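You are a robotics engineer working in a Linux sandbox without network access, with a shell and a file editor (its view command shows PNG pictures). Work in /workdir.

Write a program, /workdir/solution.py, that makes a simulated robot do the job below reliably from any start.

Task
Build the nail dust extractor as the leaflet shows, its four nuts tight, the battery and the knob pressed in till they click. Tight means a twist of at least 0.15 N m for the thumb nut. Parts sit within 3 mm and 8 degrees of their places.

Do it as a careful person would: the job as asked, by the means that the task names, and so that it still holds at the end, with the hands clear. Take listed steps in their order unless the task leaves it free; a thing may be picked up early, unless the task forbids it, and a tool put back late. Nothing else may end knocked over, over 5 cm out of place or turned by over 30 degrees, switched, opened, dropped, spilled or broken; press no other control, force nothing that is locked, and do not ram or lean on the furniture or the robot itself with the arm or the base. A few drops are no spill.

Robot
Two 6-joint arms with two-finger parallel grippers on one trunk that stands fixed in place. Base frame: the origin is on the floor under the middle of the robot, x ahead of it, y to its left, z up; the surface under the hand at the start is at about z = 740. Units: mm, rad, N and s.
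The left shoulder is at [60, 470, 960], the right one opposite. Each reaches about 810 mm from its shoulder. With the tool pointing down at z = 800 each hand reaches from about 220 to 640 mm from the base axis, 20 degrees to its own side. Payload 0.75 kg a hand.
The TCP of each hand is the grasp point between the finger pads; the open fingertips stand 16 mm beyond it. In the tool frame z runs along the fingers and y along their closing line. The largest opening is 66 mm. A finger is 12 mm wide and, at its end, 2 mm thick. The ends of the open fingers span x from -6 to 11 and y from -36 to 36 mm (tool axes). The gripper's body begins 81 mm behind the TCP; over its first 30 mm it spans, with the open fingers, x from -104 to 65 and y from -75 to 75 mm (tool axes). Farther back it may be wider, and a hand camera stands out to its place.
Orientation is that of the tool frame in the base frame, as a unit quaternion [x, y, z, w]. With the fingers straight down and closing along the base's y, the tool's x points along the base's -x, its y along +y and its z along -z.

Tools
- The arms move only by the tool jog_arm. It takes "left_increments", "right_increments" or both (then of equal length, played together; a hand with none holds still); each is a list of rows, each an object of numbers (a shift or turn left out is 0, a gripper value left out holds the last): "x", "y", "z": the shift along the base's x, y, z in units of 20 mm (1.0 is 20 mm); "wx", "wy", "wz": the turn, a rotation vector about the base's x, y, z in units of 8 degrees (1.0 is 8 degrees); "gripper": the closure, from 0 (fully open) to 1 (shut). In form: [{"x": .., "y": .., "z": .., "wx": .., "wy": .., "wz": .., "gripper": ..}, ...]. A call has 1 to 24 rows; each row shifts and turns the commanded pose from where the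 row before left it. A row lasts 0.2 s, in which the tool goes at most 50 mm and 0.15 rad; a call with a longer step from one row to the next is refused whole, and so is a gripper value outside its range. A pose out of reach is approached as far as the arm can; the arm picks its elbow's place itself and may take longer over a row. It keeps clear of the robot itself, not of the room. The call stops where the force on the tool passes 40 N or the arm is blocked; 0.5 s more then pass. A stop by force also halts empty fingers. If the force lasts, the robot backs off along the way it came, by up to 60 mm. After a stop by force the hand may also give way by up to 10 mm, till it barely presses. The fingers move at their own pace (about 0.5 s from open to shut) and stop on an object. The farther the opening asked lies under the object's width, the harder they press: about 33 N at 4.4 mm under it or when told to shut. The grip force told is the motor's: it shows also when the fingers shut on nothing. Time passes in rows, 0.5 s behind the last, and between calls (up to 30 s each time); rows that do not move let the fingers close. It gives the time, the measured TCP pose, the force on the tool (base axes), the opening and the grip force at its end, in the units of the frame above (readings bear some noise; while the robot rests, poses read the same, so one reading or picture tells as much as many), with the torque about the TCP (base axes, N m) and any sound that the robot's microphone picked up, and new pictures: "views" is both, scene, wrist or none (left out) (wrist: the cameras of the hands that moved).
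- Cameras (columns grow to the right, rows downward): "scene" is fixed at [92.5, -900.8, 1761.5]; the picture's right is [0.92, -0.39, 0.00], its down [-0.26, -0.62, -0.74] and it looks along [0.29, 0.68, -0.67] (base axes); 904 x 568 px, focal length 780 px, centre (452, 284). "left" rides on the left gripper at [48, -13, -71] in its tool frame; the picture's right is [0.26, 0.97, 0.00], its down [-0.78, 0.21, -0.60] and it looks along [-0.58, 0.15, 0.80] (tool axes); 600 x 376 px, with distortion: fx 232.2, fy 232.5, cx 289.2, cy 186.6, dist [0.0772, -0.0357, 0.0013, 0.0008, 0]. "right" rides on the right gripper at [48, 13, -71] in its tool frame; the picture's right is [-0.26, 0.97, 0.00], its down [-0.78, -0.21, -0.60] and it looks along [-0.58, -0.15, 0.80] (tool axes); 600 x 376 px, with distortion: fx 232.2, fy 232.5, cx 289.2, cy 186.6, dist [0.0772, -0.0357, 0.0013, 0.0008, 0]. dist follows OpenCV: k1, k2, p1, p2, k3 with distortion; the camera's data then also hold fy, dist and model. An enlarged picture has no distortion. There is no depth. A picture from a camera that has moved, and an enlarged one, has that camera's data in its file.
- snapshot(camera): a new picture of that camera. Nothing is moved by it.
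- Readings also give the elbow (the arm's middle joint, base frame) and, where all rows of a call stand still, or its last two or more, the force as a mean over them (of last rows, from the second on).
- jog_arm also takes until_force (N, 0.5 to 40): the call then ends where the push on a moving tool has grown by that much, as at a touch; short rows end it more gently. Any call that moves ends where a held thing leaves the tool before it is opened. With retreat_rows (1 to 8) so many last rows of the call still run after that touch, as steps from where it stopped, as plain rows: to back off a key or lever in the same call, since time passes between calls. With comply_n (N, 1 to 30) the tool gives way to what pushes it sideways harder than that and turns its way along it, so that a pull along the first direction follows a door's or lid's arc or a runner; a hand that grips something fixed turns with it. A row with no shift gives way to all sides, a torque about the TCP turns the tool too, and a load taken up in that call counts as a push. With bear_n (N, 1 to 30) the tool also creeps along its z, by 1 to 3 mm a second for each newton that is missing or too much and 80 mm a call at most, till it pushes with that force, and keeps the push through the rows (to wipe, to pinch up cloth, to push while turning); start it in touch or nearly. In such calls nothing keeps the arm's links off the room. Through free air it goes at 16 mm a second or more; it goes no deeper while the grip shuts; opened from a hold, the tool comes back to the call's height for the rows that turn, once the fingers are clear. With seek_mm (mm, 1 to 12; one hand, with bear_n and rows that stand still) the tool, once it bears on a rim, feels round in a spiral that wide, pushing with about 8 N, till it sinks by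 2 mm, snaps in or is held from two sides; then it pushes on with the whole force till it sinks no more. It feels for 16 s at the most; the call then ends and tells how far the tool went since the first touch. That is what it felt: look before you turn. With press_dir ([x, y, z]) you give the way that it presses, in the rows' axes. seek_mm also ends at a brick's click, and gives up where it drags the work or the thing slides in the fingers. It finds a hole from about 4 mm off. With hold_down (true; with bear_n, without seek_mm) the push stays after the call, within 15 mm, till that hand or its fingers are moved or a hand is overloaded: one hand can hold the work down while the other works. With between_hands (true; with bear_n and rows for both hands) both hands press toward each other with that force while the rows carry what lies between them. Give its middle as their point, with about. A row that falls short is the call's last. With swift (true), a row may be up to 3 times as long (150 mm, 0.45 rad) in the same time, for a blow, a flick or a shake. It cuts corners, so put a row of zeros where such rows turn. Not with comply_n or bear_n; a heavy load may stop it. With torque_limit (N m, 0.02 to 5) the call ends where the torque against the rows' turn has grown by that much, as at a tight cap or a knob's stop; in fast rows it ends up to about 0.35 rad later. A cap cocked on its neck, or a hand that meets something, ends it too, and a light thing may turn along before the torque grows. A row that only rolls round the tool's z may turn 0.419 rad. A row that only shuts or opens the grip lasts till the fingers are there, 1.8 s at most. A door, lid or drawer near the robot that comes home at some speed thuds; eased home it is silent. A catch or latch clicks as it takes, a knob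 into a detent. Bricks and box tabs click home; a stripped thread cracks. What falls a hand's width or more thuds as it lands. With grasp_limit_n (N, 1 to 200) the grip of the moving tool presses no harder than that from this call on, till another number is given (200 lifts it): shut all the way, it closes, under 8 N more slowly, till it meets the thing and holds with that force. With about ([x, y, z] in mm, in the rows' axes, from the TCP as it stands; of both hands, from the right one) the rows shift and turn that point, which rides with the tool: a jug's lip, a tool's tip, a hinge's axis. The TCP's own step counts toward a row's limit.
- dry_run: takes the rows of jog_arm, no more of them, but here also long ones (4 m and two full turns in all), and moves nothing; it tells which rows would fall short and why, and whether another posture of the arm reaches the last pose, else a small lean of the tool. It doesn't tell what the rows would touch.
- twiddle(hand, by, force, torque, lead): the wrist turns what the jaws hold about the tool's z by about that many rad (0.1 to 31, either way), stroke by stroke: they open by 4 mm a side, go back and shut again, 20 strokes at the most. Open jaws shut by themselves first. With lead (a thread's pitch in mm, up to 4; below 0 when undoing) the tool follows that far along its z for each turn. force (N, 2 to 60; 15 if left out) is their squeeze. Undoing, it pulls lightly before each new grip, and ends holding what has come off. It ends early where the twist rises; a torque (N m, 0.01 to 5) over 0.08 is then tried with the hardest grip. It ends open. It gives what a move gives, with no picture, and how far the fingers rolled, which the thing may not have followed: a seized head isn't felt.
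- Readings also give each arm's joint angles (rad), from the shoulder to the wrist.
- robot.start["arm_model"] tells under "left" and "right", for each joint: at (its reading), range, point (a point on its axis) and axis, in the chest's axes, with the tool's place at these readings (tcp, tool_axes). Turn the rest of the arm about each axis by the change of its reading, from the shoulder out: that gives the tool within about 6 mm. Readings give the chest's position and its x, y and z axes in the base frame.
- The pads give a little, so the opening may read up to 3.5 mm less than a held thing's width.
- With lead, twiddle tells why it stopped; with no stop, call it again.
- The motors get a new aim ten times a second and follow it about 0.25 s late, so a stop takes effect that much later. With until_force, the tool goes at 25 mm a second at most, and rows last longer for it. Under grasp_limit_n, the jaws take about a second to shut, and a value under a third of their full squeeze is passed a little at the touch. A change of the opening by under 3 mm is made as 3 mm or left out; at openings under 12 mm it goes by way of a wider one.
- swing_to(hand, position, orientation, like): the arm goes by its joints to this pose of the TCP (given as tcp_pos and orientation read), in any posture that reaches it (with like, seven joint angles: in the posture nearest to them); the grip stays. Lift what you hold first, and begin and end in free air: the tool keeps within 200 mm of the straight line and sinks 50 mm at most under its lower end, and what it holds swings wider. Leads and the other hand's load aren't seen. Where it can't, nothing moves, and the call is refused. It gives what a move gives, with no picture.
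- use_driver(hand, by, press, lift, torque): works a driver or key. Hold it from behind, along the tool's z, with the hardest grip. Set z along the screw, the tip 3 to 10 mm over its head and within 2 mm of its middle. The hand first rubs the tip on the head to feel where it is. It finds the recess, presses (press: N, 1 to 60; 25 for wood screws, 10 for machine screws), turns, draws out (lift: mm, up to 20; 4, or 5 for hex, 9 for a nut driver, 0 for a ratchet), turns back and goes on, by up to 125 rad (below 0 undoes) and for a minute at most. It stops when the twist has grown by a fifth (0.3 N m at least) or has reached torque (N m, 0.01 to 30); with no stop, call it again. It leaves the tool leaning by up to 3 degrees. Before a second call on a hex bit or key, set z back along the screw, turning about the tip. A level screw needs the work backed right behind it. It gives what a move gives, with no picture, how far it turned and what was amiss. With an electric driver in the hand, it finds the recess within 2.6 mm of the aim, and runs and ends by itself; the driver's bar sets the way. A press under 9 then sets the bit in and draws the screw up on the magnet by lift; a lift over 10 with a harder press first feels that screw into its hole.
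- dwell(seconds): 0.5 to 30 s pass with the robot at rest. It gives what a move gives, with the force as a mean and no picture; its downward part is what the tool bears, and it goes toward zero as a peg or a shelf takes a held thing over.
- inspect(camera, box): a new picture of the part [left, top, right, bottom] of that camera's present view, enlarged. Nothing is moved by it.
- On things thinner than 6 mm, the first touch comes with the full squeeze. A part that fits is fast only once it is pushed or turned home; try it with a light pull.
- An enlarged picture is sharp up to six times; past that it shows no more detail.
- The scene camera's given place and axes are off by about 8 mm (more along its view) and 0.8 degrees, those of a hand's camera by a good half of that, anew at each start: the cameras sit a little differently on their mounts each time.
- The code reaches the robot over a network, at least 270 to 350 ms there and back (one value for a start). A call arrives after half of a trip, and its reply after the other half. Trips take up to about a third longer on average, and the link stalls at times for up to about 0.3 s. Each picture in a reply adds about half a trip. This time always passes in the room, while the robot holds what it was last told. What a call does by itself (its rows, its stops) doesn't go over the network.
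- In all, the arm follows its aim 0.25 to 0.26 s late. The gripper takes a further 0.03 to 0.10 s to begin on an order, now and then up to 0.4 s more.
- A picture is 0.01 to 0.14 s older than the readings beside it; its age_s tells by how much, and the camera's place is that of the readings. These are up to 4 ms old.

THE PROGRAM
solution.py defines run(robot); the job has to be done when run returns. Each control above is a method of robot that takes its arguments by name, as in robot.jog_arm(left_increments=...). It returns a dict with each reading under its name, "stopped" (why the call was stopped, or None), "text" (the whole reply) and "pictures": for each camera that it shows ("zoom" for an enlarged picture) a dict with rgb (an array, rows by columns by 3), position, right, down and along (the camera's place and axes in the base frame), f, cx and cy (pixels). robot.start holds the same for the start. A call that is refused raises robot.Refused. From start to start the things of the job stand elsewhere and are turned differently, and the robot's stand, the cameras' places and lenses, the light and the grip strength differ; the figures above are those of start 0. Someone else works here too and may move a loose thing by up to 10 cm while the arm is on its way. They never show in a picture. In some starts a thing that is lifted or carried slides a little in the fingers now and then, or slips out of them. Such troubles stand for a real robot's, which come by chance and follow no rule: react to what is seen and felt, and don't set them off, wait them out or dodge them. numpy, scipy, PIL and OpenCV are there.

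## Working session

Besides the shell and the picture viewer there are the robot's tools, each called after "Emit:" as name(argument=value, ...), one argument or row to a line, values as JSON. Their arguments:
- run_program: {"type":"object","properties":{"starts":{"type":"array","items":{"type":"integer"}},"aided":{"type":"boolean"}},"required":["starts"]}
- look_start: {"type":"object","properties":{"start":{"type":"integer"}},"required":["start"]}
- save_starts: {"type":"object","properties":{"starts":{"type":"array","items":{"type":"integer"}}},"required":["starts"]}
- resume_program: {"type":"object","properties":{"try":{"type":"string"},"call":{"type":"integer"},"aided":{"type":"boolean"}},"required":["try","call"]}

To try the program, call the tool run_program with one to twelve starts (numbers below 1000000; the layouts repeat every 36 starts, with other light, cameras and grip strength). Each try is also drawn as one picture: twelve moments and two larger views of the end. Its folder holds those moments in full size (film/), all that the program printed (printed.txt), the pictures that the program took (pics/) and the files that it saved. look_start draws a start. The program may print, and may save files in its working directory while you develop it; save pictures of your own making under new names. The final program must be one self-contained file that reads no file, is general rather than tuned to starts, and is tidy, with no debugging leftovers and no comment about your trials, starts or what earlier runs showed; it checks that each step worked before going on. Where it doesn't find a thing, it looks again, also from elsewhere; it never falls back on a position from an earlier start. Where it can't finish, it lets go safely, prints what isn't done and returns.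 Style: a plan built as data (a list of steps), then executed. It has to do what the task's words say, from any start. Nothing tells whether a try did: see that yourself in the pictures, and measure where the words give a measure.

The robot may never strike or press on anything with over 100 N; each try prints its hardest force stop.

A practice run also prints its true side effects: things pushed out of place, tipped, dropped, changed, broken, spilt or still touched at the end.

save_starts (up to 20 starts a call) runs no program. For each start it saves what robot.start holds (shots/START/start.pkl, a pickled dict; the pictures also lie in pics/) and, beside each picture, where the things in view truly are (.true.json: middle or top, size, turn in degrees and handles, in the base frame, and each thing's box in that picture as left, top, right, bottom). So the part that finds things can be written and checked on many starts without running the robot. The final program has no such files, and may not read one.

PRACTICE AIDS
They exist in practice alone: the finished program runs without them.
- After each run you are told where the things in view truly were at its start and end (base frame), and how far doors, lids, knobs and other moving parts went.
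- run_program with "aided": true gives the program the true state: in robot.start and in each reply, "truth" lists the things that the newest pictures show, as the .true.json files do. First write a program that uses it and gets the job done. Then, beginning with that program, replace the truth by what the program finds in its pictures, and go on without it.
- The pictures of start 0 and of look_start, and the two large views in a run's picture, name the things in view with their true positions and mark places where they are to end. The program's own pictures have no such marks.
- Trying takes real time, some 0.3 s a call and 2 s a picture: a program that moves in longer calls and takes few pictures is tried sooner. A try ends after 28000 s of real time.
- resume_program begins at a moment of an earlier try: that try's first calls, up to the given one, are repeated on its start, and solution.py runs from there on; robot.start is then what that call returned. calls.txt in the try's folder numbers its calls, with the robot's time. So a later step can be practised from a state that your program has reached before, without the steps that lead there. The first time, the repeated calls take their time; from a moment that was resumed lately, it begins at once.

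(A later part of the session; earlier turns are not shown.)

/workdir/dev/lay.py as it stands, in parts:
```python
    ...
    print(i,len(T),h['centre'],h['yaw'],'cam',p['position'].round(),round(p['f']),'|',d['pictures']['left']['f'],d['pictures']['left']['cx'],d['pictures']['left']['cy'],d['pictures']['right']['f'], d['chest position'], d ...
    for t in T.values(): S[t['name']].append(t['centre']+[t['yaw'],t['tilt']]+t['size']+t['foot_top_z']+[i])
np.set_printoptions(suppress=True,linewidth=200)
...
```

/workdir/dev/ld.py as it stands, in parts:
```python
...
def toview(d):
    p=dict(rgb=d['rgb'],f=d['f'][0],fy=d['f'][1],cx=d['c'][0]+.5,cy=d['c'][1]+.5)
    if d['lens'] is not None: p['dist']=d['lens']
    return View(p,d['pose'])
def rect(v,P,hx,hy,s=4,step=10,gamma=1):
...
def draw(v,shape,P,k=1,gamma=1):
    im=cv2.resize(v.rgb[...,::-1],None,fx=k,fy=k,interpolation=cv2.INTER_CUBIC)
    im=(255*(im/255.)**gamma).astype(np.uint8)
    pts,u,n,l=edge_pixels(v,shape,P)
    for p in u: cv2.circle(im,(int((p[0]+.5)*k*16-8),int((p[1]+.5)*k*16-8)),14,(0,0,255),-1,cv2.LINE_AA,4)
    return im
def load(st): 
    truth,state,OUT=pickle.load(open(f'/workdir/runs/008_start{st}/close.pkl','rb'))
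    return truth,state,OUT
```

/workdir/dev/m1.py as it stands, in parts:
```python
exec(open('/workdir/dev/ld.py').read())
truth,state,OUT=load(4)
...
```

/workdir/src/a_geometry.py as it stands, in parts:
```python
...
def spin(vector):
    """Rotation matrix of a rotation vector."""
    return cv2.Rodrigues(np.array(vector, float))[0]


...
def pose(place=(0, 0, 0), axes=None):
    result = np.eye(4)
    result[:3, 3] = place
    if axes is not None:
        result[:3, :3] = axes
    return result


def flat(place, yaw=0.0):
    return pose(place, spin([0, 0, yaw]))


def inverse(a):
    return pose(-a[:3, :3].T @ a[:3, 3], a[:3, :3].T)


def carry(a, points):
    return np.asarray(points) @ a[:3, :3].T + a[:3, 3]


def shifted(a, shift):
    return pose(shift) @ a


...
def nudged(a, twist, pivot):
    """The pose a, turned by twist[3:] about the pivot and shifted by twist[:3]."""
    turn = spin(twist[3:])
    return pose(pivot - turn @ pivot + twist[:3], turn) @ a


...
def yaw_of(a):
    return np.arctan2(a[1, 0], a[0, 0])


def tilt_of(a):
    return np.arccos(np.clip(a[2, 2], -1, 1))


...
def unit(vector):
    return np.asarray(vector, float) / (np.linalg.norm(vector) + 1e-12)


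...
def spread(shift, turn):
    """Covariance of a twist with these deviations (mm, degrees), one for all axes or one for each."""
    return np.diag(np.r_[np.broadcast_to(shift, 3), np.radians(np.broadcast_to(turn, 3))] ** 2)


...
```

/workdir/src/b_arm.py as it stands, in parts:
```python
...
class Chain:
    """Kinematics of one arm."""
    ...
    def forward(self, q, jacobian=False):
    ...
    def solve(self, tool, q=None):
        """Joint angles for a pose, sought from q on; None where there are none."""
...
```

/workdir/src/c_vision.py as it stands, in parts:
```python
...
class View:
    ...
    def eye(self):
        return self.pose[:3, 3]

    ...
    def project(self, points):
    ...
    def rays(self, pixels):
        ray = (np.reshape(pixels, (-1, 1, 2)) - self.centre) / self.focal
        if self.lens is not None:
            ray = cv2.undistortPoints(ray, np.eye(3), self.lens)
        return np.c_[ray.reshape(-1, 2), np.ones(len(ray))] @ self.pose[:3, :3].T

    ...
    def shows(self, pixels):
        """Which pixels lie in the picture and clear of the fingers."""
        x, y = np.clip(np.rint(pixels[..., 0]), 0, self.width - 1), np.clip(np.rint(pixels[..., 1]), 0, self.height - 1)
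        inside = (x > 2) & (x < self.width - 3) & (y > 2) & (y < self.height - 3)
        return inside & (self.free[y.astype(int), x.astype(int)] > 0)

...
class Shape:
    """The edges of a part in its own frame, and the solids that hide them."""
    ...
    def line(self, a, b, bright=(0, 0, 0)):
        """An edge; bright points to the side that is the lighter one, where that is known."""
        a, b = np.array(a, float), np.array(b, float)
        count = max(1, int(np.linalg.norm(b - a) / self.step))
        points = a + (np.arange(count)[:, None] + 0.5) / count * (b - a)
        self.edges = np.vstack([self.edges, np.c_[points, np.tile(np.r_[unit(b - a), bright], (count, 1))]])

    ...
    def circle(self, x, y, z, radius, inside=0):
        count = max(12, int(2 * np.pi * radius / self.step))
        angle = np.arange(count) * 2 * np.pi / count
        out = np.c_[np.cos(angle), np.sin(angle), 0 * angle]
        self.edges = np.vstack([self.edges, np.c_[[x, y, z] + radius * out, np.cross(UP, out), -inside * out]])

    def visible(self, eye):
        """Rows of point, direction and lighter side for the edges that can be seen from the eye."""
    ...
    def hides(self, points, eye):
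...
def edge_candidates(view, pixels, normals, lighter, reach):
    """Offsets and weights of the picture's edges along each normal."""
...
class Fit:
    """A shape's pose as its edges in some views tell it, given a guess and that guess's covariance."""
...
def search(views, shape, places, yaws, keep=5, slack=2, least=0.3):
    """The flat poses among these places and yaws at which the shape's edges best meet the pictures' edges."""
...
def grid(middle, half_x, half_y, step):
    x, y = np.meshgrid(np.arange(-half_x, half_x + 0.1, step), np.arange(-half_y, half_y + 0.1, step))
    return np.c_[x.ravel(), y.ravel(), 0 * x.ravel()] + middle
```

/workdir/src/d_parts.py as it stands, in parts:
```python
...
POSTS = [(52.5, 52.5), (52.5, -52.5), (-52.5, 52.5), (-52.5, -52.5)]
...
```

View /workdir/out/m1.png

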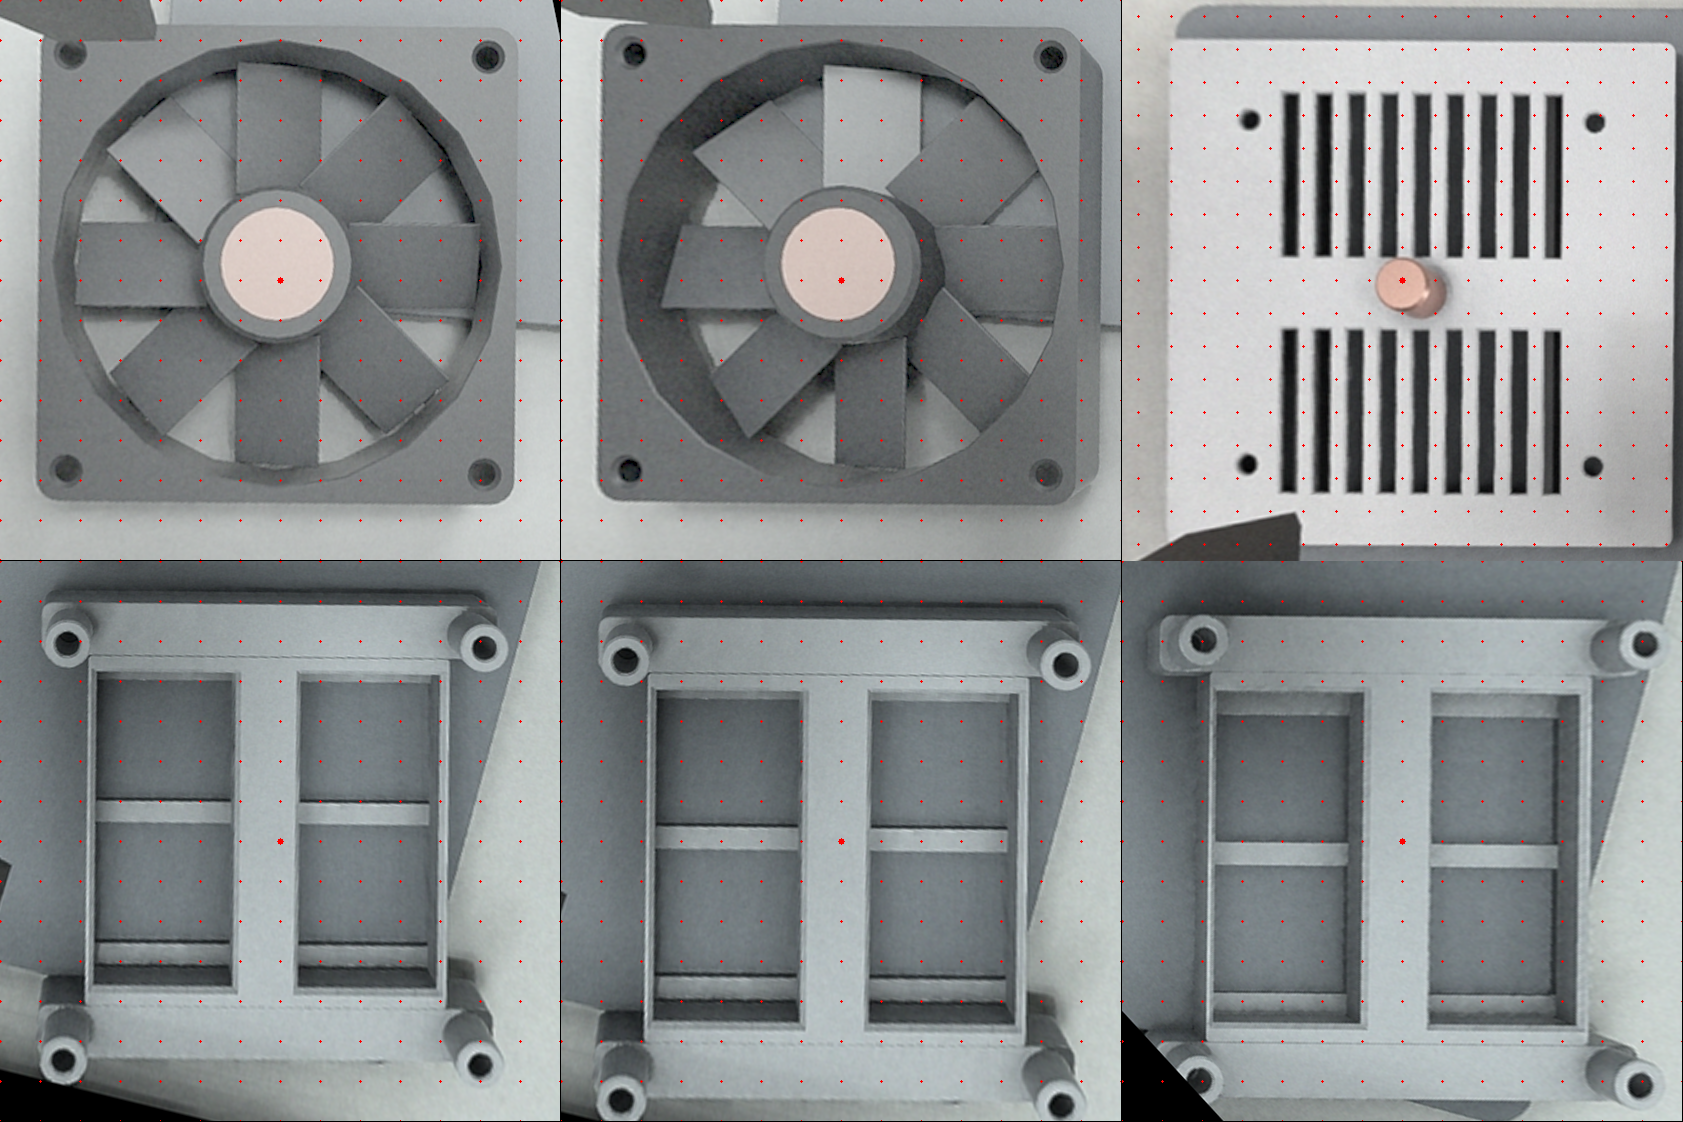

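```bash
cd /workdir; cat > dev/pf.py <<'E'
exec(open('/workdir/dev/ld.py').read())
def pfit(views,make,params,P,blurs=(6,4,3,2,1.5,1,1),fixed=(),tilt=0.02,vshift=0.3):
    """fit params + pose (+ small per-view shift)"""
    names=[k for k in params if k not in fixed]; params=dict(params); sh=np.zeros((len(views),3)); n=len(names)
    for blur in blurs:
        S=make(**params); dS=[make(**{**params,k:params[k]+1e-3}) for k in names]
        A=[];O=[];W=[]
        for iv,v in enumerate(views):
            Pv=shifted(P,sh[iv]); eye=carry(inverse(Pv),v.eye)
            def alle(s):
                b,d=s.boxes,s.drums; s.boxes=[];s.drums=[]; e=s.visible(eye); s.boxes,s.drums=b,d; return e
            e=alle(S); pts=carry(Pv,e[:,:3]); u=v.project(pts); ok=~S.hides(e[:,:3],eye)&v.shows(u)
            al=v.project(pts+.3*e[:,3:6]@P[:3,:3].T)-u; nr=al[:,::-1]*[-1,1]/(np.linalg.norm(al,axis=1)[:,None]+1e-9)
            li=np.sign(((v.project(pts+.3*e[:,6:]@P[:3,:3].T)-u)*nr).sum(1).round(6))
            push=np.stack([((v.project(pts+.05*a)-u)*nr).sum(1)/.05 for a in np.eye(3)],1)
            J=np.zeros((len(e),6+n+3*len(views))); J[:,:3]=push; J[:,3:6]=np.cross(pts-P[:3,3],push); J[:,6+n+3*iv:9+n+3*iv]=push
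            for k,d in enumerate(dS):
                e2=alle(d)
                if len(e2)==len(e): J[:,6+k]=(((e2[:,:3]-e[:,:3])@P[:3,:3].T)*push).sum(1)/1e-3
            o,w=edge_candidates(v,u[ok],nr[ok],li[ok],int(2.5*blur)+2); A.append(J[ok]);O.append(o);W.append(w)
        A,O,W=np.vstack(A),np.vstack(O),np.vstack(W)
        pr=np.diag(1/np.r_[[5,5,2,tilt,tilt,.1],[2]*n,[vshift]*3*len(views)]**2); x=np.zeros(A.shape[1]); x0=np.r_[np.zeros(6+n),sh.ravel()]
        for _ in range(4):
            l=W*np.exp(-.5*((O-(A@x)[:,None])/blur)**2); t=l.sum(1); tr=.3*t/(t+.15)/blur**2; aim=(l*O).sum(1)/(t+1e-9)
            H=A.T@(A*tr[:,None])+pr; x=np.linalg.solve(H,A.T@(tr*aim)-pr@x0)
        P=nudged(P,x[:6],P[:3,3]); sh+=x[6+n:].reshape(-1,3)
        for k,d in zip(names,x[6:]): params[k]+=d
    sd=np.sqrt(np.diag(np.linalg.inv(H)))[6:6+n]
    print('q %.2f'%l.max(1).mean(),P[:3,3],'tilt %.2f'%np.degrees(tilt_of(P)),' '.join('%s=%.2f(%.2f)'%(k,params[k],s) for k,s in zip(names,sd)),'shifts',np.abs(sh).max().round(2))
    return params,P,sh
def nomask(v): v.free[:]=1; return v
def truthpose(truth,name,k=0):
    t=[t for t in truth if t['name']==name][k]; return flat([*t['centre'][:2],t['foot_top_z'][0]],np.radians(t['yaw']))
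def prefit(views,S,P):
    rng=np.random.default_rng(0); C=spread([6,6,1],[.5,.5,1.5])
    return max([Fit(views,S,P,C,Fit.WIDE,shifted(P,[*rng.normal(size=2)*4,0])) for _ in range(14)],key=lambda f:f.support).pose
E
cat > dev/m2.py <<'E'
exec(open('/workdir/dev/pf.py').read())
def fan(h=25,w=60,bore=55.3,lab=14,hub=18.5,hh=25,cs=4,hole=2.9,p=52.5,cd=1):
    s=Shape(2)
    for a in (1,-1):
        s.line((a*w,-53,h),(a*w,53,h)); s.line((-53,a*w,h),(53,a*w,h))
    s.circle(0,0,h,bore); s.circle(0,0,hh,lab,1); s.circle(0,0,hh,hub)
    for x,y in POSTS: s.circle(np.sign(x)*p,np.sign(y)*p,h,cs); s.circle(np.sign(x)*p,np.sign(y)*p,h-cd,hole,-1)
    return s
def frame(h=23,t=10,w=60,bar=6.7,px=44.7,py=42.2,wall=46,boss=5.6,hole=3,p=52.5,rib=3,rz=2,led=37):
    s=Shape(2)
    for a in (1,-1):
        s.line((-44,a*w,t),(44,a*w,t)); s.line((a*bar,-40,t),(a*bar,40,t)); s.line((a*wall,-40,t),(a*wall,40,t))
        for b in (1,-1):
            s.line((a*10,b*py,t),(a*42,b*py,t)); s.line((a*12,b*rib,rz),(a*40,b*rib,rz),(0,-b,0)); s.line((a*12,b*led,rz),(a*40,b*led,rz),(0,b,0))
            s.circle(a*p,b*p,h,boss,1); s.circle(a*p,b*p,h,hole,-1)
    s.boxes=[((-60,42,0),(60,60,t-.5)),((-60,-60,0),(60,-42,t-.5))]
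    return s
def grille(t=3,w=77,hole=3,p=52.5,top=15,r=7,pitch=10,sw=2.5,y0=11,y1=60):
    s=Shape(2)
    for a in (1,-1):
        s.line((a*w,-70,t),(a*w,70,t),(-a,0,0)); s.line((-70,a*w,t),(70,a*w,t),(0,-a,0))
        for k in range(-4,5): 
            for b in (1,-1): s.line((k*pitch+b*sw,a*20,t),(k*pitch+b*sw,a*55,t),(b,0,0))
            s.line((k*pitch-1,a*y0,t),(k*pitch+1,a*y0,t),(0,-a,0)); s.line((k*pitch-1,a*y1,t),(k*pitch+1,a*y1,t),(0,a,0))
        for b in (1,-1): s.circle(a*p,b*p,t,hole,-1)
    s.circle(0,0,top,r); s.rods=[(0,0,r+1,4,13)]
    return s
import inspect as I
def defaults(f): return {k:v.default for k,v in I.signature(f).parameters.items()}
ims=[]
if __name__=='__main__':
 for st in (4,13):
  truth,state,OUT=load(st)
  for name,f,fixed in (('extractor fan',fan,('h',)),('filter frame',frame,('h',)),('extractor grille',grille,('top',))):
    V=[nomask(toview(o[2])) for o in OUT if o[0]==name]; P=prefit(V,f(),truthpose(truth,name))
    print(st,name,truthpose(truth,name)[:3,3]); pa,P,sh=pfit(V,f,defaults(f),P,(3,2,1.5,1,1),fixed)
    ims.append(draw(V[1],f(**pa),shifted(P,sh[1]),1,.6 if 'fan' in name else 1))
 tile(ims,3,'out/m1.png')
E
python3 dev/m2.py
```

```text
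4 extractor fan [550. 469. 748.]
q 0.84 [551.21 465.02 747.32] tilt 0.13 w=59.95(0.10) bore=55.61(0.10) lab=14.04(0.07) hub=18.50(0.06) hh=25.63(0.11) cs=2.74(0.06) hole=2.82(0.06) p=52.36(0.10) cd=0.80(0.15) shifts 0.32
4 filter frame [528. 250. 748.]
q 0.86 [527.63 245.5  746.53] tilt 0.14 t=11.37(0.12) w=60.03(0.15) bar=8.47(0.06) px=44.70(2.00) py=41.47(0.11) wall=45.46(0.12) boss=5.82(0.06) hole=2.82(0.06) p=52.51(0.13) rib=2.93(0.06) rz=2.00(0.16) led=36.09(0.10) shifts 0.23
4 extractor grille [ 502. -173.  756.]
q 0.92 [ 498.77 -177.42  755.03] tilt 0.15 t=1.21(0.29) w=77.29(0.16) hole=2.42(0.08) p=52.60(0.13) r=7.04(0.09) pitch=10.02(0.02) sw=2.32(0.02) y0=11.44(0.14) y1=60.69(0.18) shifts 0.41
13 extractor fan [530. 566. 748.]
q 0.80 [528.12 566.45 748.44] tilt 0.11 w=60.17(0.11) bore=55.81(0.10) lab=14.24(0.07) hub=18.58(0.06) hh=25.82(0.12) cs=2.73(0.06) hole=2.74(0.06) p=52.58(0.10) cd=0.68(0.15) shifts 0.37
13 filter frame [487. 402. 748.]
q 0.85 [485.98 402.98 747.63] tilt 0.26 t=11.61(0.12) w=60.22(0.12) bar=8.66(0.05) px=44.70(2.00) py=41.59(0.09) wall=45.38(0.09) boss=5.94(0.05) hole=2.70(0.05) p=52.65(0.10) rib=2.98(0.06) rz=2.06(0.14) led=36.19(0.09) shifts 0.36
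13 extractor grille [549. -25. 756.]
q 0.84 [550.34 -23.81 757.4 ] tilt 0.18 t=1.17(0.30) w=77.27(0.16) hole=2.24(0.08) p=52.55(0.14) r=7.02(0.10) pitch=10.02(0.02) sw=2.19(0.02) y0=11.54(0.15) y1=60.59(0.19) shifts 0.34
```

View /workdir/out/m1.png

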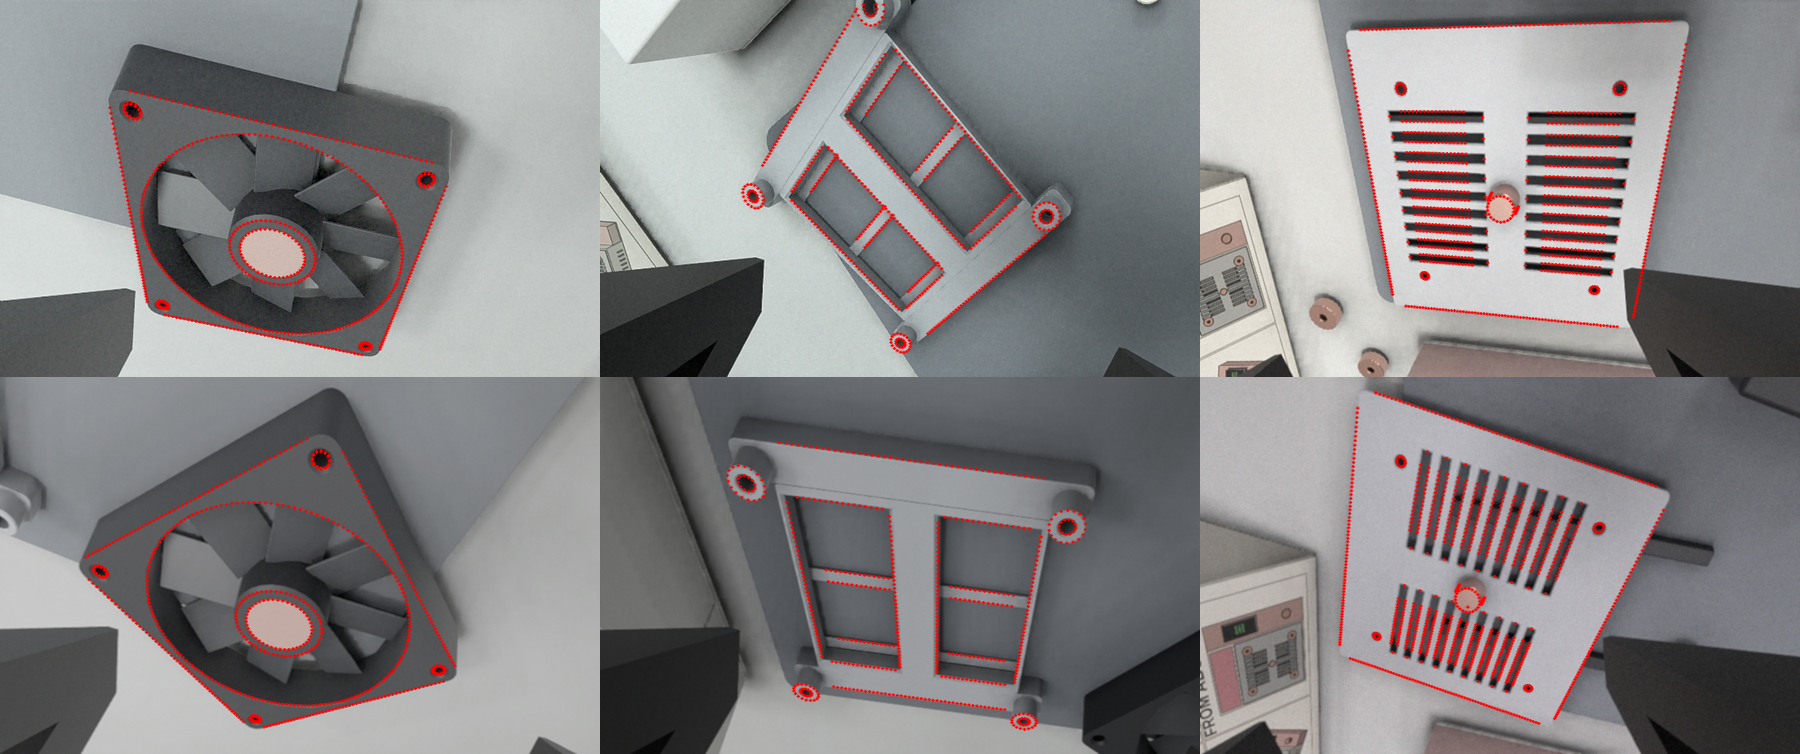

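```bash
cd /workdir; cat > dev/m3.py <<'E'
exec(open('/workdir/dev/pf.py').read())
ims=[]
for st in (4,13):
  truth,state,OUT=load(st)
  for name,info,d in OUT:
    if name=='finger' and info[1]>60:
        side,gap,tool=info; v=toview(d); print(side,gap,(inverse(tool)@v.pose)[:3,3])
        sg=1 if side=='left' else -1
        for s in (sg,):
            # plane: picture x = tool x, picture up = -tool z
            P=tool@pose([0,s*gap/2,-20],np.array([[1,0,0],[0,0,-1],[0,1,0.]]).T)
            ims.append(rect(v,P,40,50,5,gamma=.45))
ims2=[]
for st in (4,13):
  truth,state,OUT=load(st)
  H=[(i,d) for n,i,d in OUT if n=='hand']
  for (tool,d),ax in zip(H,([[0,1,0],[0,0,-1],[-1,0,0.]],[[1,0,0],[0,0,-1],[0,1,0.]])):
    v=toview(d); print((inverse(tool)@v.pose)[:3,3])
    ims2.append(rect(v,tool@pose([0,0,-60],np.array(ax).T),130,110,3,gamma=.45))
tile(ims,4,'out/m1.png'); tile(ims2,2,'out/m2.png')
E
python3 dev/m3.py
```

```text
left 66.0 [ 48.98 -12.73 -71.02]
right 65.7 [ 51.04  14.93 -76.44]
left 66.0 [ 42.38  -9.81 -66.13]
right 65.8 [ 49.25  12.73 -71.07]
[ 674.78   -0.19 -434.21]
[   0.62  675.09 -433.2 ]
[ 617.27    0.88 -441.45]
[  -0.23  615.5  -442.11]
```

View /workdir/out/m1.png

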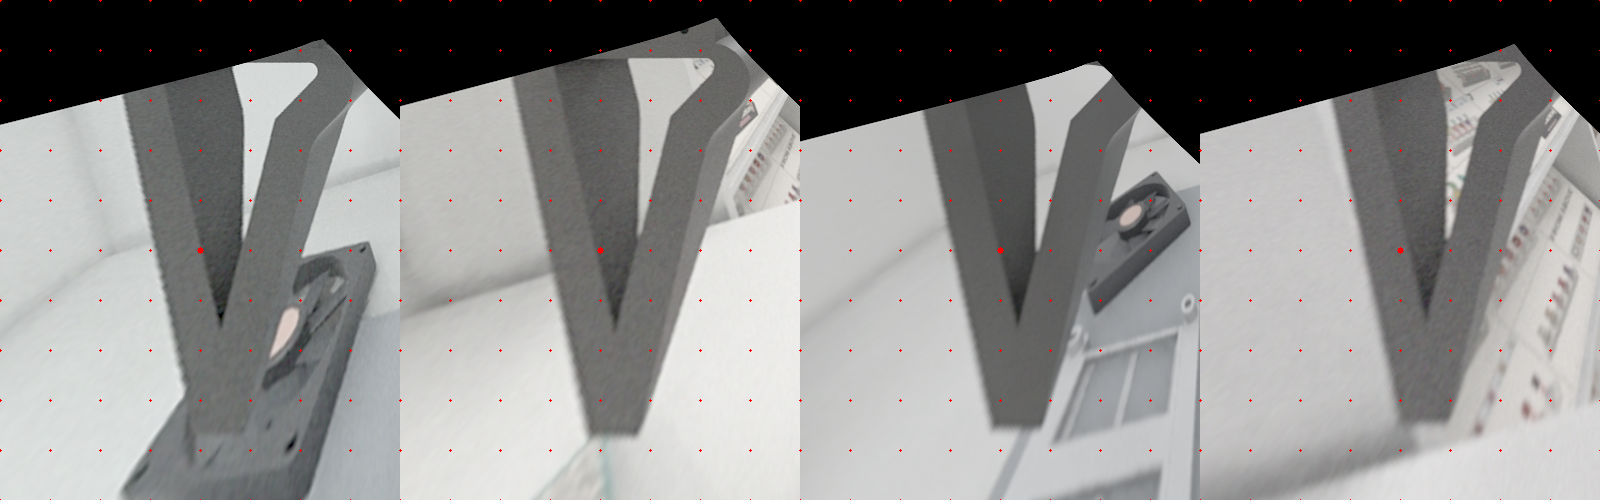

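View /workdir/out/m2.png

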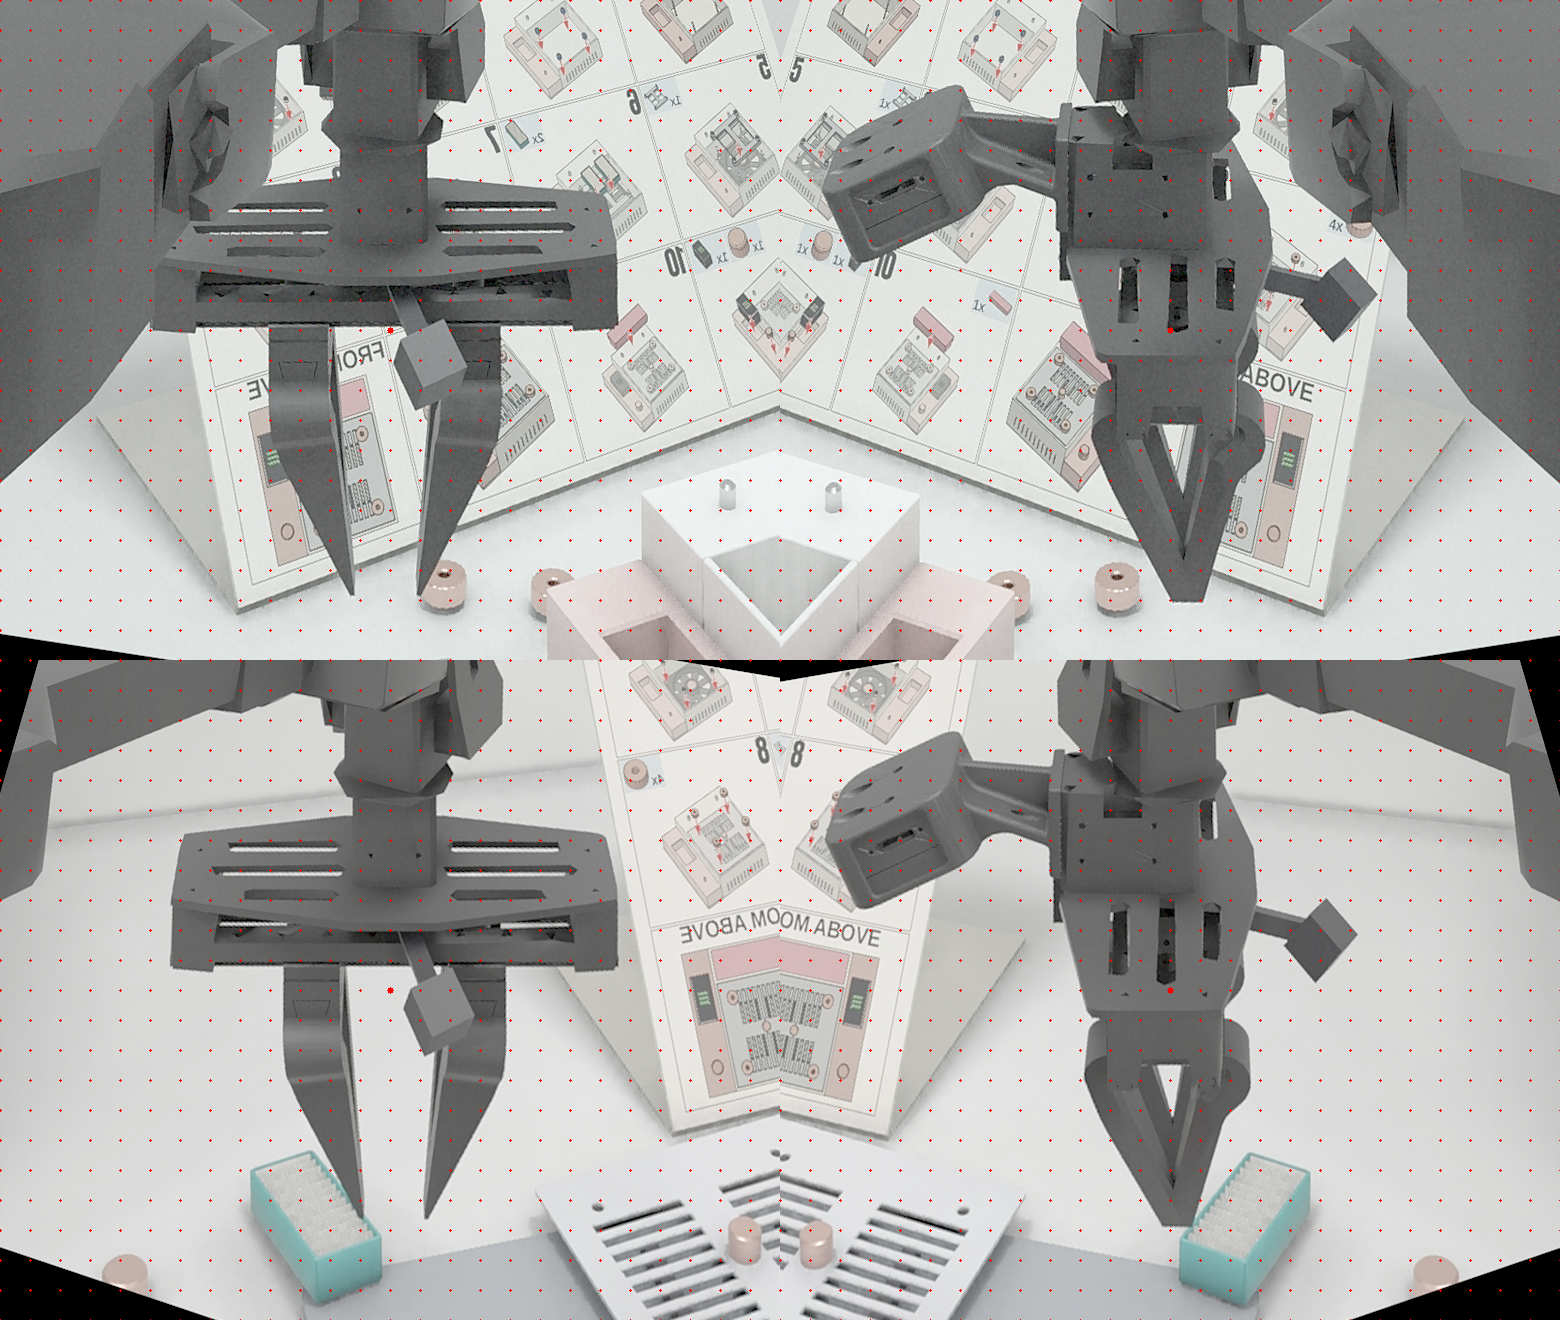

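```bash
cd /workdir; cat > dev/m4.py <<'E'
exec(open('/workdir/dev/pf.py').read())
import inspect as I
def defaults(f): return {k:v.default for k,v in I.signature(f).parameters.items()}
def ring(r=7.4,h=10,hole=2.8,cs=3.8,cd=1,ch=.5):
    s=Shape(.5); s.circle(0,0,h-ch,r); s.circle(0,0,h,cs); s.circle(0,0,h-cd,hole,-1); s.circle(0,0,.5,r); s.rods=[(0,0,r,2,8)]; s.drums=[(0,0,r-.3,0,h-1.2)]; return s
def spacer(r=5.9,h=10,hole=2.8,cs=3.8,cd=1,ch=.5): return ring(r,h,hole,cs,cd,ch)
def nut(r=10.6,h=14,cs=3.5,rb=10.8):
    s=Shape(.5); s.circle(0,0,h,r); s.circle(0,0,h,cs,-1); s.circle(0,0,.5,rb); s.rods=[(0,0,rb,2,12)]; s.drums=[(0,0,rb-.5,0,h-.5)]; return s
def cassette(w=18,l=41,h=20,wi=16.5,li=39.5):
    s=Shape(2)
    for a in (1,-1):
        s.line((a*w,-36,h-.5),(a*w,36,h-.5)); s.line((-14,a*l,h-.5),(14,a*l,h-.5)); s.line((a*wi,-36,h),(a*wi,36,h)); s.line((-14,a*li,h),(14,a*li,h))
        s.line((a*w,-36,.5),(a*w,36,.5)); s.line((-14,a*l,.5),(14,a*l,.5))
    s.boxes=[((-w,-l,0),(w,l,h-1))]; return s
def battery(w=17,l=34,h=40,bw=9,bp=7,bt=2):
    s=Shape(2)
    for a in (1,-1):
        s.line((-28,a*w,h-.5),(28,a*w,h-.5)); s.line((a*l,-12,h-.5),(a*l,12,h-.5)); s.line((-28,a*w,.5),(28,a*w,.5)); s.line((a*l,-12,.5),(a*l,12,.5))
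        for b in (1,-1): s.line((a*(l-.5),b*(w-.5),5),(a*(l-.5),b*(w-.5),33))
        for k in (-1,0,1): s.line((k*bp+a*bt,-7,h),(k*bp+a*bt,7,h),(-a,0,0)); s.line((k*bp-1,a*bw,h),(k*bp+1,a*bw,h),(0,-a,0))
    s.boxes=[((-l+.5,-w+.5,0),(l-.5,w-.5,h-1))]; return s
ims=[]
for st in (4,13):
  truth,state,OUT=load(st)
  for name,f,fixed in (('fan damper',ring,('h',)),('frame spacer',spacer,('h',)),('thumb nut',nut,('h',)),('filter cassette',cassette,())):
    V=[nomask(toview(o[2])) for o in OUT if o[0]==name]; P0=truthpose(truth,name); P=P0
    off={4:[-1,-4,0],13:[0,0,0]}[st]
    c=search(V,f(),grid(P0[:3,3],7,7,.5),np.array([yaw_of(P0)]),1,3)[0]
    P=Fit(V,f(),c,spread([2,2,1.5],[.5,.5,1.5]),Fit.WIDE).pose
    print(st,name,P0[:3,3]); pa,P,sh=pfit(V,f,defaults(f),P,(6,4,3,2,1.5,1.5),fixed)
    ims.append(draw(V[1],f(**pa),shifted(P,sh[1]),.75))
truth,state,OUT=load(4)
V=[nomask(toview(o[2])) for o in OUT if o[0]=='battery']
# triangulate the green label
A=np.zeros((3,3));b=np.zeros(3)
for v in V:
    r=v.rgb.astype(int); m=(r[...,1]>r[...,0]+40)&(r[...,1]>r[...,2]+40); d=unit(v.rays(np.argwhere(m).mean(0)[::-1])[0]); M=np.eye(3)-np.outer(d,d); A+=M; b+=M@v.eye
p=np.linalg.solve(A,b); print('label',p)
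f=lambda w=17,l=34,h=p[2]-747.5,bw=9,bp=7,bt=2: battery(w,l,h,bw,bp,bt)
pa,P,sh=pfit(V,f,defaults(f),flat([p[0],p[1],747.5],0),(6,4,3,2,1.5,1.5))
for k in range(4): ims.append(draw(V[k],f(**pa),shifted(P,sh[k]),.75,.6))
tile(ims,4,'out/m1.png')
E
python3 dev/m4.py
```

```text
4 fan damper [278. 324. 740.]
q 0.86 [277.91 321.3  740.81] tilt 0.29 r=7.40(2.00) hole=2.79(0.02) cs=3.63(0.02) cd=0.79(0.07) ch=0.59(0.06) shifts 0.94
4 frame spacer [379. 558. 740.]
q 0.69 [380.89 555.99 739.2 ] tilt 0.42 r=6.03(0.02) hole=2.83(0.02) cs=3.67(0.02) cd=0.81(0.07) ch=0.55(0.06) shifts 0.38
4 thumb nut [ 322. -175.  748.]
q 0.58 [ 319.66 -178.25  745.99] tilt 2.60 r=10.79(0.03) cs=2.83(0.03) rb=11.02(0.04) shifts 0.28
4 filter cassette [ 546. -289.  748.]
q 0.80 [ 541.99 -294.99  742.74] tilt 2.64 w=15.86(0.06) l=39.23(0.16) h=22.84(0.29) wi=15.95(0.07) li=39.14(0.17) shifts 0.26
13 fan damper [343. 660. 740.]
q 0.84 [340.44 659.84 741.69] tilt 1.59 r=7.40(2.00) hole=2.78(2.00) cs=2.78(0.02) cd=0.18(0.09) ch=-0.02(0.07) shifts 0.61
13 frame spacer [400. 644. 740.]
q 0.63 [397.23 644.   740.97] tilt 0.42 r=6.05(0.02) hole=2.83(0.02) cs=3.67(0.02) cd=0.79(0.07) ch=0.53(0.06) shifts 0.16
13 thumb nut [264. 101. 740.]
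q 0.57 [267.09 100.79 739.21] tilt 4.66 r=10.75(0.04) cs=3.53(0.03) rb=10.53(0.04) shifts 0.32
13 filter cassette [ 486. -246.  740.]
q 0.71 [ 488.68 -243.94  746.58] tilt 11.65 w=16.11(0.05) l=40.28(0.13) h=18.13(0.35) wi=16.15(0.06) li=39.00(0.13) shifts 0.6
label [ 440.15 -293.59  788.9 ]
q 0.80 [ 439.44 -293.68  748.06] tilt 1.34 w=16.65(0.07) l=33.40(0.13) h=41.05(0.46) bw=9.21(0.25) bp=3.58(0.12) bt=2.09(0.10) shifts 0.43
```

View /workdir/out/m1.png

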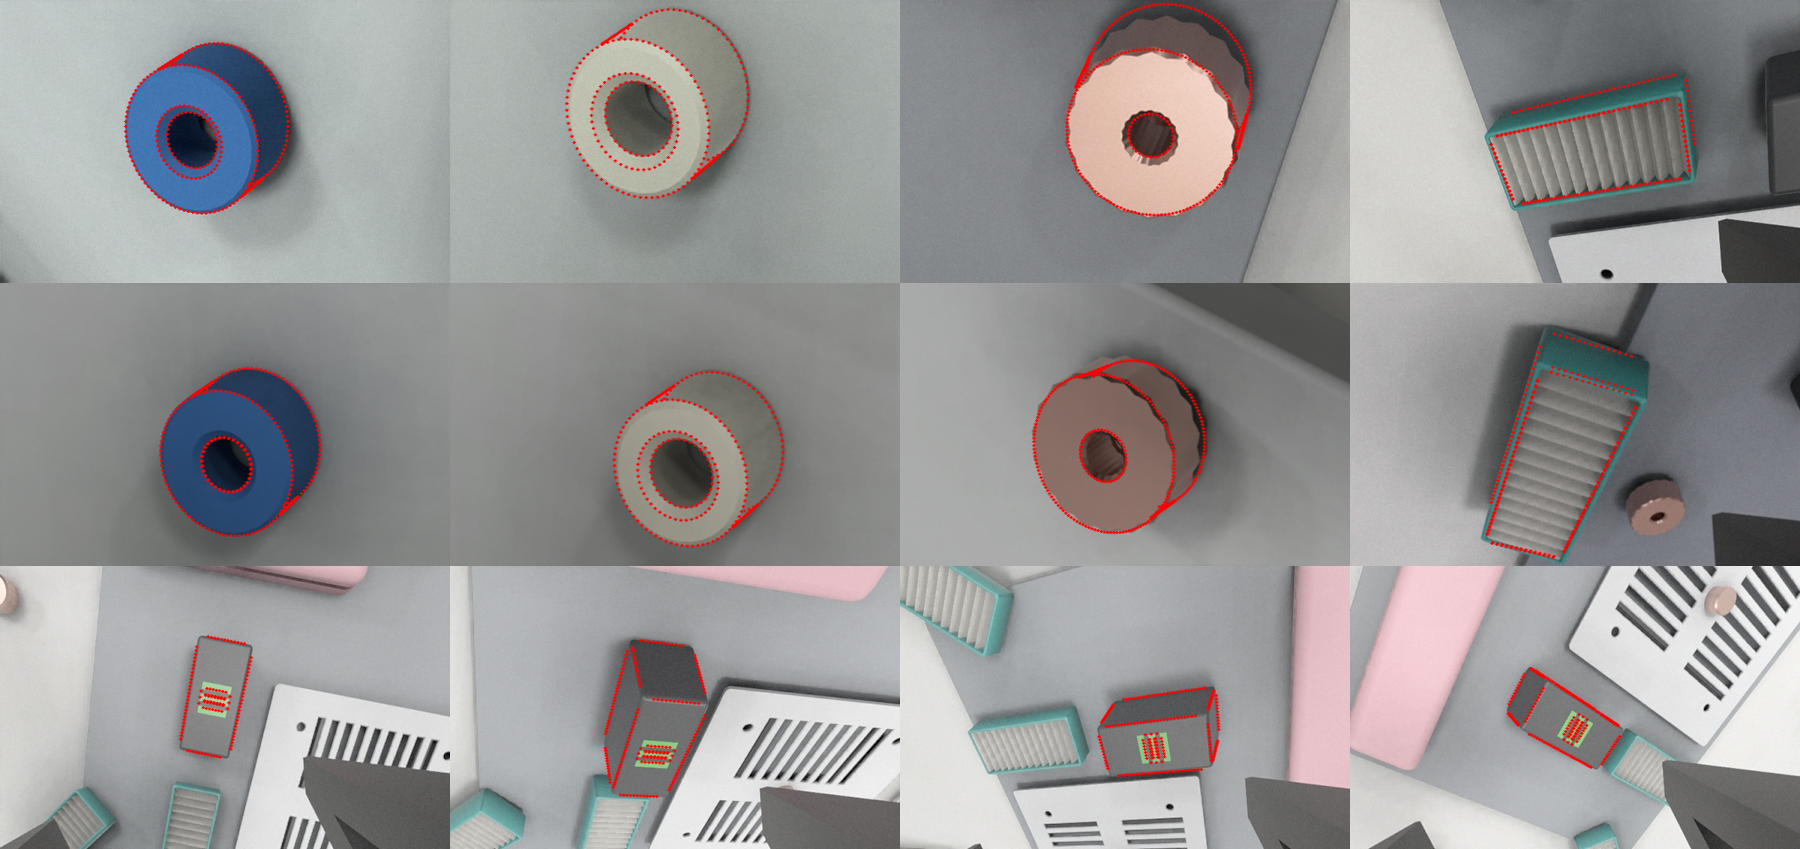

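```bash
cd /workdir
cat > dev/k1.py <<'E'
exec(open('/workdir/dev/ld.py').read())
np.set_printoptions(precision=4)
for st in (0,7):
  s=pickle.load(open(f'shots/{st}/start.pkl','rb'))
  print(s.keys() if st==0 else '', s['chest position'],s['chest axes'])
  for side in ('left','right'):
    m=s['arm_model'][side]; c=Chain(m,pose(s['chest position'],np.transpose(s['chest axes'])))
    q=np.zeros(6); turn, shift = np.eye(3), np.zeros(3)
    print(side,c.limits.ravel())
    for j in range(6):
        a,p=turn @ c.axes[j], turn @ c.points[j] + shift
        turn = turn @ spin(c.axes[j] * (q[j] - c.home[j])); shift = p - turn @ c.points[j]; print('  ',a,p)
    print(c.forward(q)[:3])
E
python3 dev/k1.py; sed -n 1,12p runs/008_start9/calls.txt | cut -c1-200; grep -n -i -E 'short|reach|block' runs/008_start9/*.txt | head | cut -c1-300; ls runs/008_start9
```

```text
dict_keys(['stopped', 'text', 'time', 'left_tcp_pos', 'left_orientation', 'left_ft_force', 'left_ft_torque', 'left_finger_gap', 'left_grasp_force', 'left_joint angles', 'left_elbow', 'right_tcp_pos', 'right_orientation', 'right_ft_force', 'right_ft_torque', 'right_finger_gap', 'right_grasp_force', 'right_joint angles', 'right_elbow', 'chest position', 'chest axes', 'pictures', 'arm_model']) [-0.1, 0.0, 960.0] [[1.0, 0.0, 0.0], [0.0, 1.0, 0.0], [0.0, 0.0, 1.0]]
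left [-3.0543  3.0543 -1.8151  1.2217  0.0349  3.1067 -3.0543  3.0543 -1.8326  2.1991 -3.0543  3.0543]
   [ 0.  0. -1.] [ 59.9 470.  912. ]
   [0.0001 1.     0.    ] [ 59.9 470.  960. ]
   [0.0001 1.     0.    ] [ 119.4659  469.9928 1260.0012]
   [ 0. -0. -1.] [ 119.4812  469.9646 1460.0098]
   [ 0.0001  1.     -0.    ] [ 119.4889  469.988  1559.9811]
   [-0. -0. -1.] [ 119.446   470.0206 1664.6864]
[[   1.        0.001    -0.0008  119.3634]
 [  -0.001     1.       -0.      469.9907]
 [   0.0008    0.        1.     1759.6909]]
right [-3.0543  3.0543 -1.8151  1.2217  0.0349  3.1067 -3.0543  3.0543 -1.8326  2.1991 -3.0543  3.0543]
   [0. 0. 1.] [  59.9 -470.   911.9]
   [0. 1. 0.] [  59.9 -470.   960. ]
   [0. 1. 0.] [ 119.4482 -469.9828 1260.0279]
   [-0.  0.  1.] [ 119.4259 -469.9595 1460.0171]
   [-0.0001  1.      0.    ] [ 119.5166 -469.9917 1560.0261]
   [-0.  0.  1.] [ 119.4771 -470.0197 1664.7365]
[[   1.       -0.0009   -0.0008  119.4011]
 [   0.0009    1.       -0.     -470.0221]
 [   0.0008    0.        1.     1759.746 ]]
 [-0.0, 0.1, 959.9] [[1.0, 0.0004, 0.0], [-0.0004, 1.0, 0.0], [0.0, 0.0, 1.0]]
left [-3.0543  3.0543 -1.8151  1.2217  0.0349  3.1067 -3.0543  3.0543 -1.8326  2.1991 -3.0543  3.0543]
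   [ 0.  0. -1.] [ 59.812 470.124 911.9  ]
   [-0.0004  1.      0.    ] [ 59.812 470.124 959.9  ]
   [-0.0004  1.      0.    ] [ 119.3361  470.1445 1259.883 ]
   [-0.  0. -1.] [ 119.3769  470.1019 1459.9554]
   [-0.0004  1.      0.    ] [ 119.2996  470.1114 1559.9469]
   [-0.  0. -1.] [ 119.3249  470.0711 1664.7555]
[[   1.        0.0003   -0.0008  119.2504]
 [  -0.0003    1.       -0.      470.155 ]
 [   0.0008    0.        1.     1759.7633]]
right [-3.0543  3.0543 -1.8151  1.2217  0.0349  3.1067 -3.0543  3.0543 -1.8326  2.1991 -3.0543  3.0543]
   [0. 0. 1.] [  60.188 -469.876  911.8  ]
   [-0.0004  1.      0.    ] [  60.188 -469.876  959.9  ]
   [-0.0004  1.      0.    ] [ 119.7825 -469.8272 1259.9474]
   [ 0.0001 -0.      1.    ] [ 119.8574 -469.9145 1459.9096]
   [-0.0004  1.      0.0001] [ 119.8953 -469.8878 1559.8985]
   [ 0.0001 -0.0001  1.    ] [ 119.899  -469.8549 1664.6038]
[[   1.       -0.0012   -0.0007  119.8085]
 [   0.0012    1.       -0.0001 -469.8968]
 [   0.0007    0.0001    1.     1759.6083]]
1 0.9 s swing_to
2 2.0 s swing_to
3 6.4 s jog_arm
4 8.5 s jog_arm
5 8.8 s snapshot
6 15.9 s jog_arm
7 16.2 s snapshot
8 16.9 s inspect
9 19.6 s jog_arm
10 20.0 s snapshot
11 20.7 s inspect
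12 24.1 s jog_arm
calls.txt
close.pkl
film
film.png
pics
printed.txt
solution.py
```

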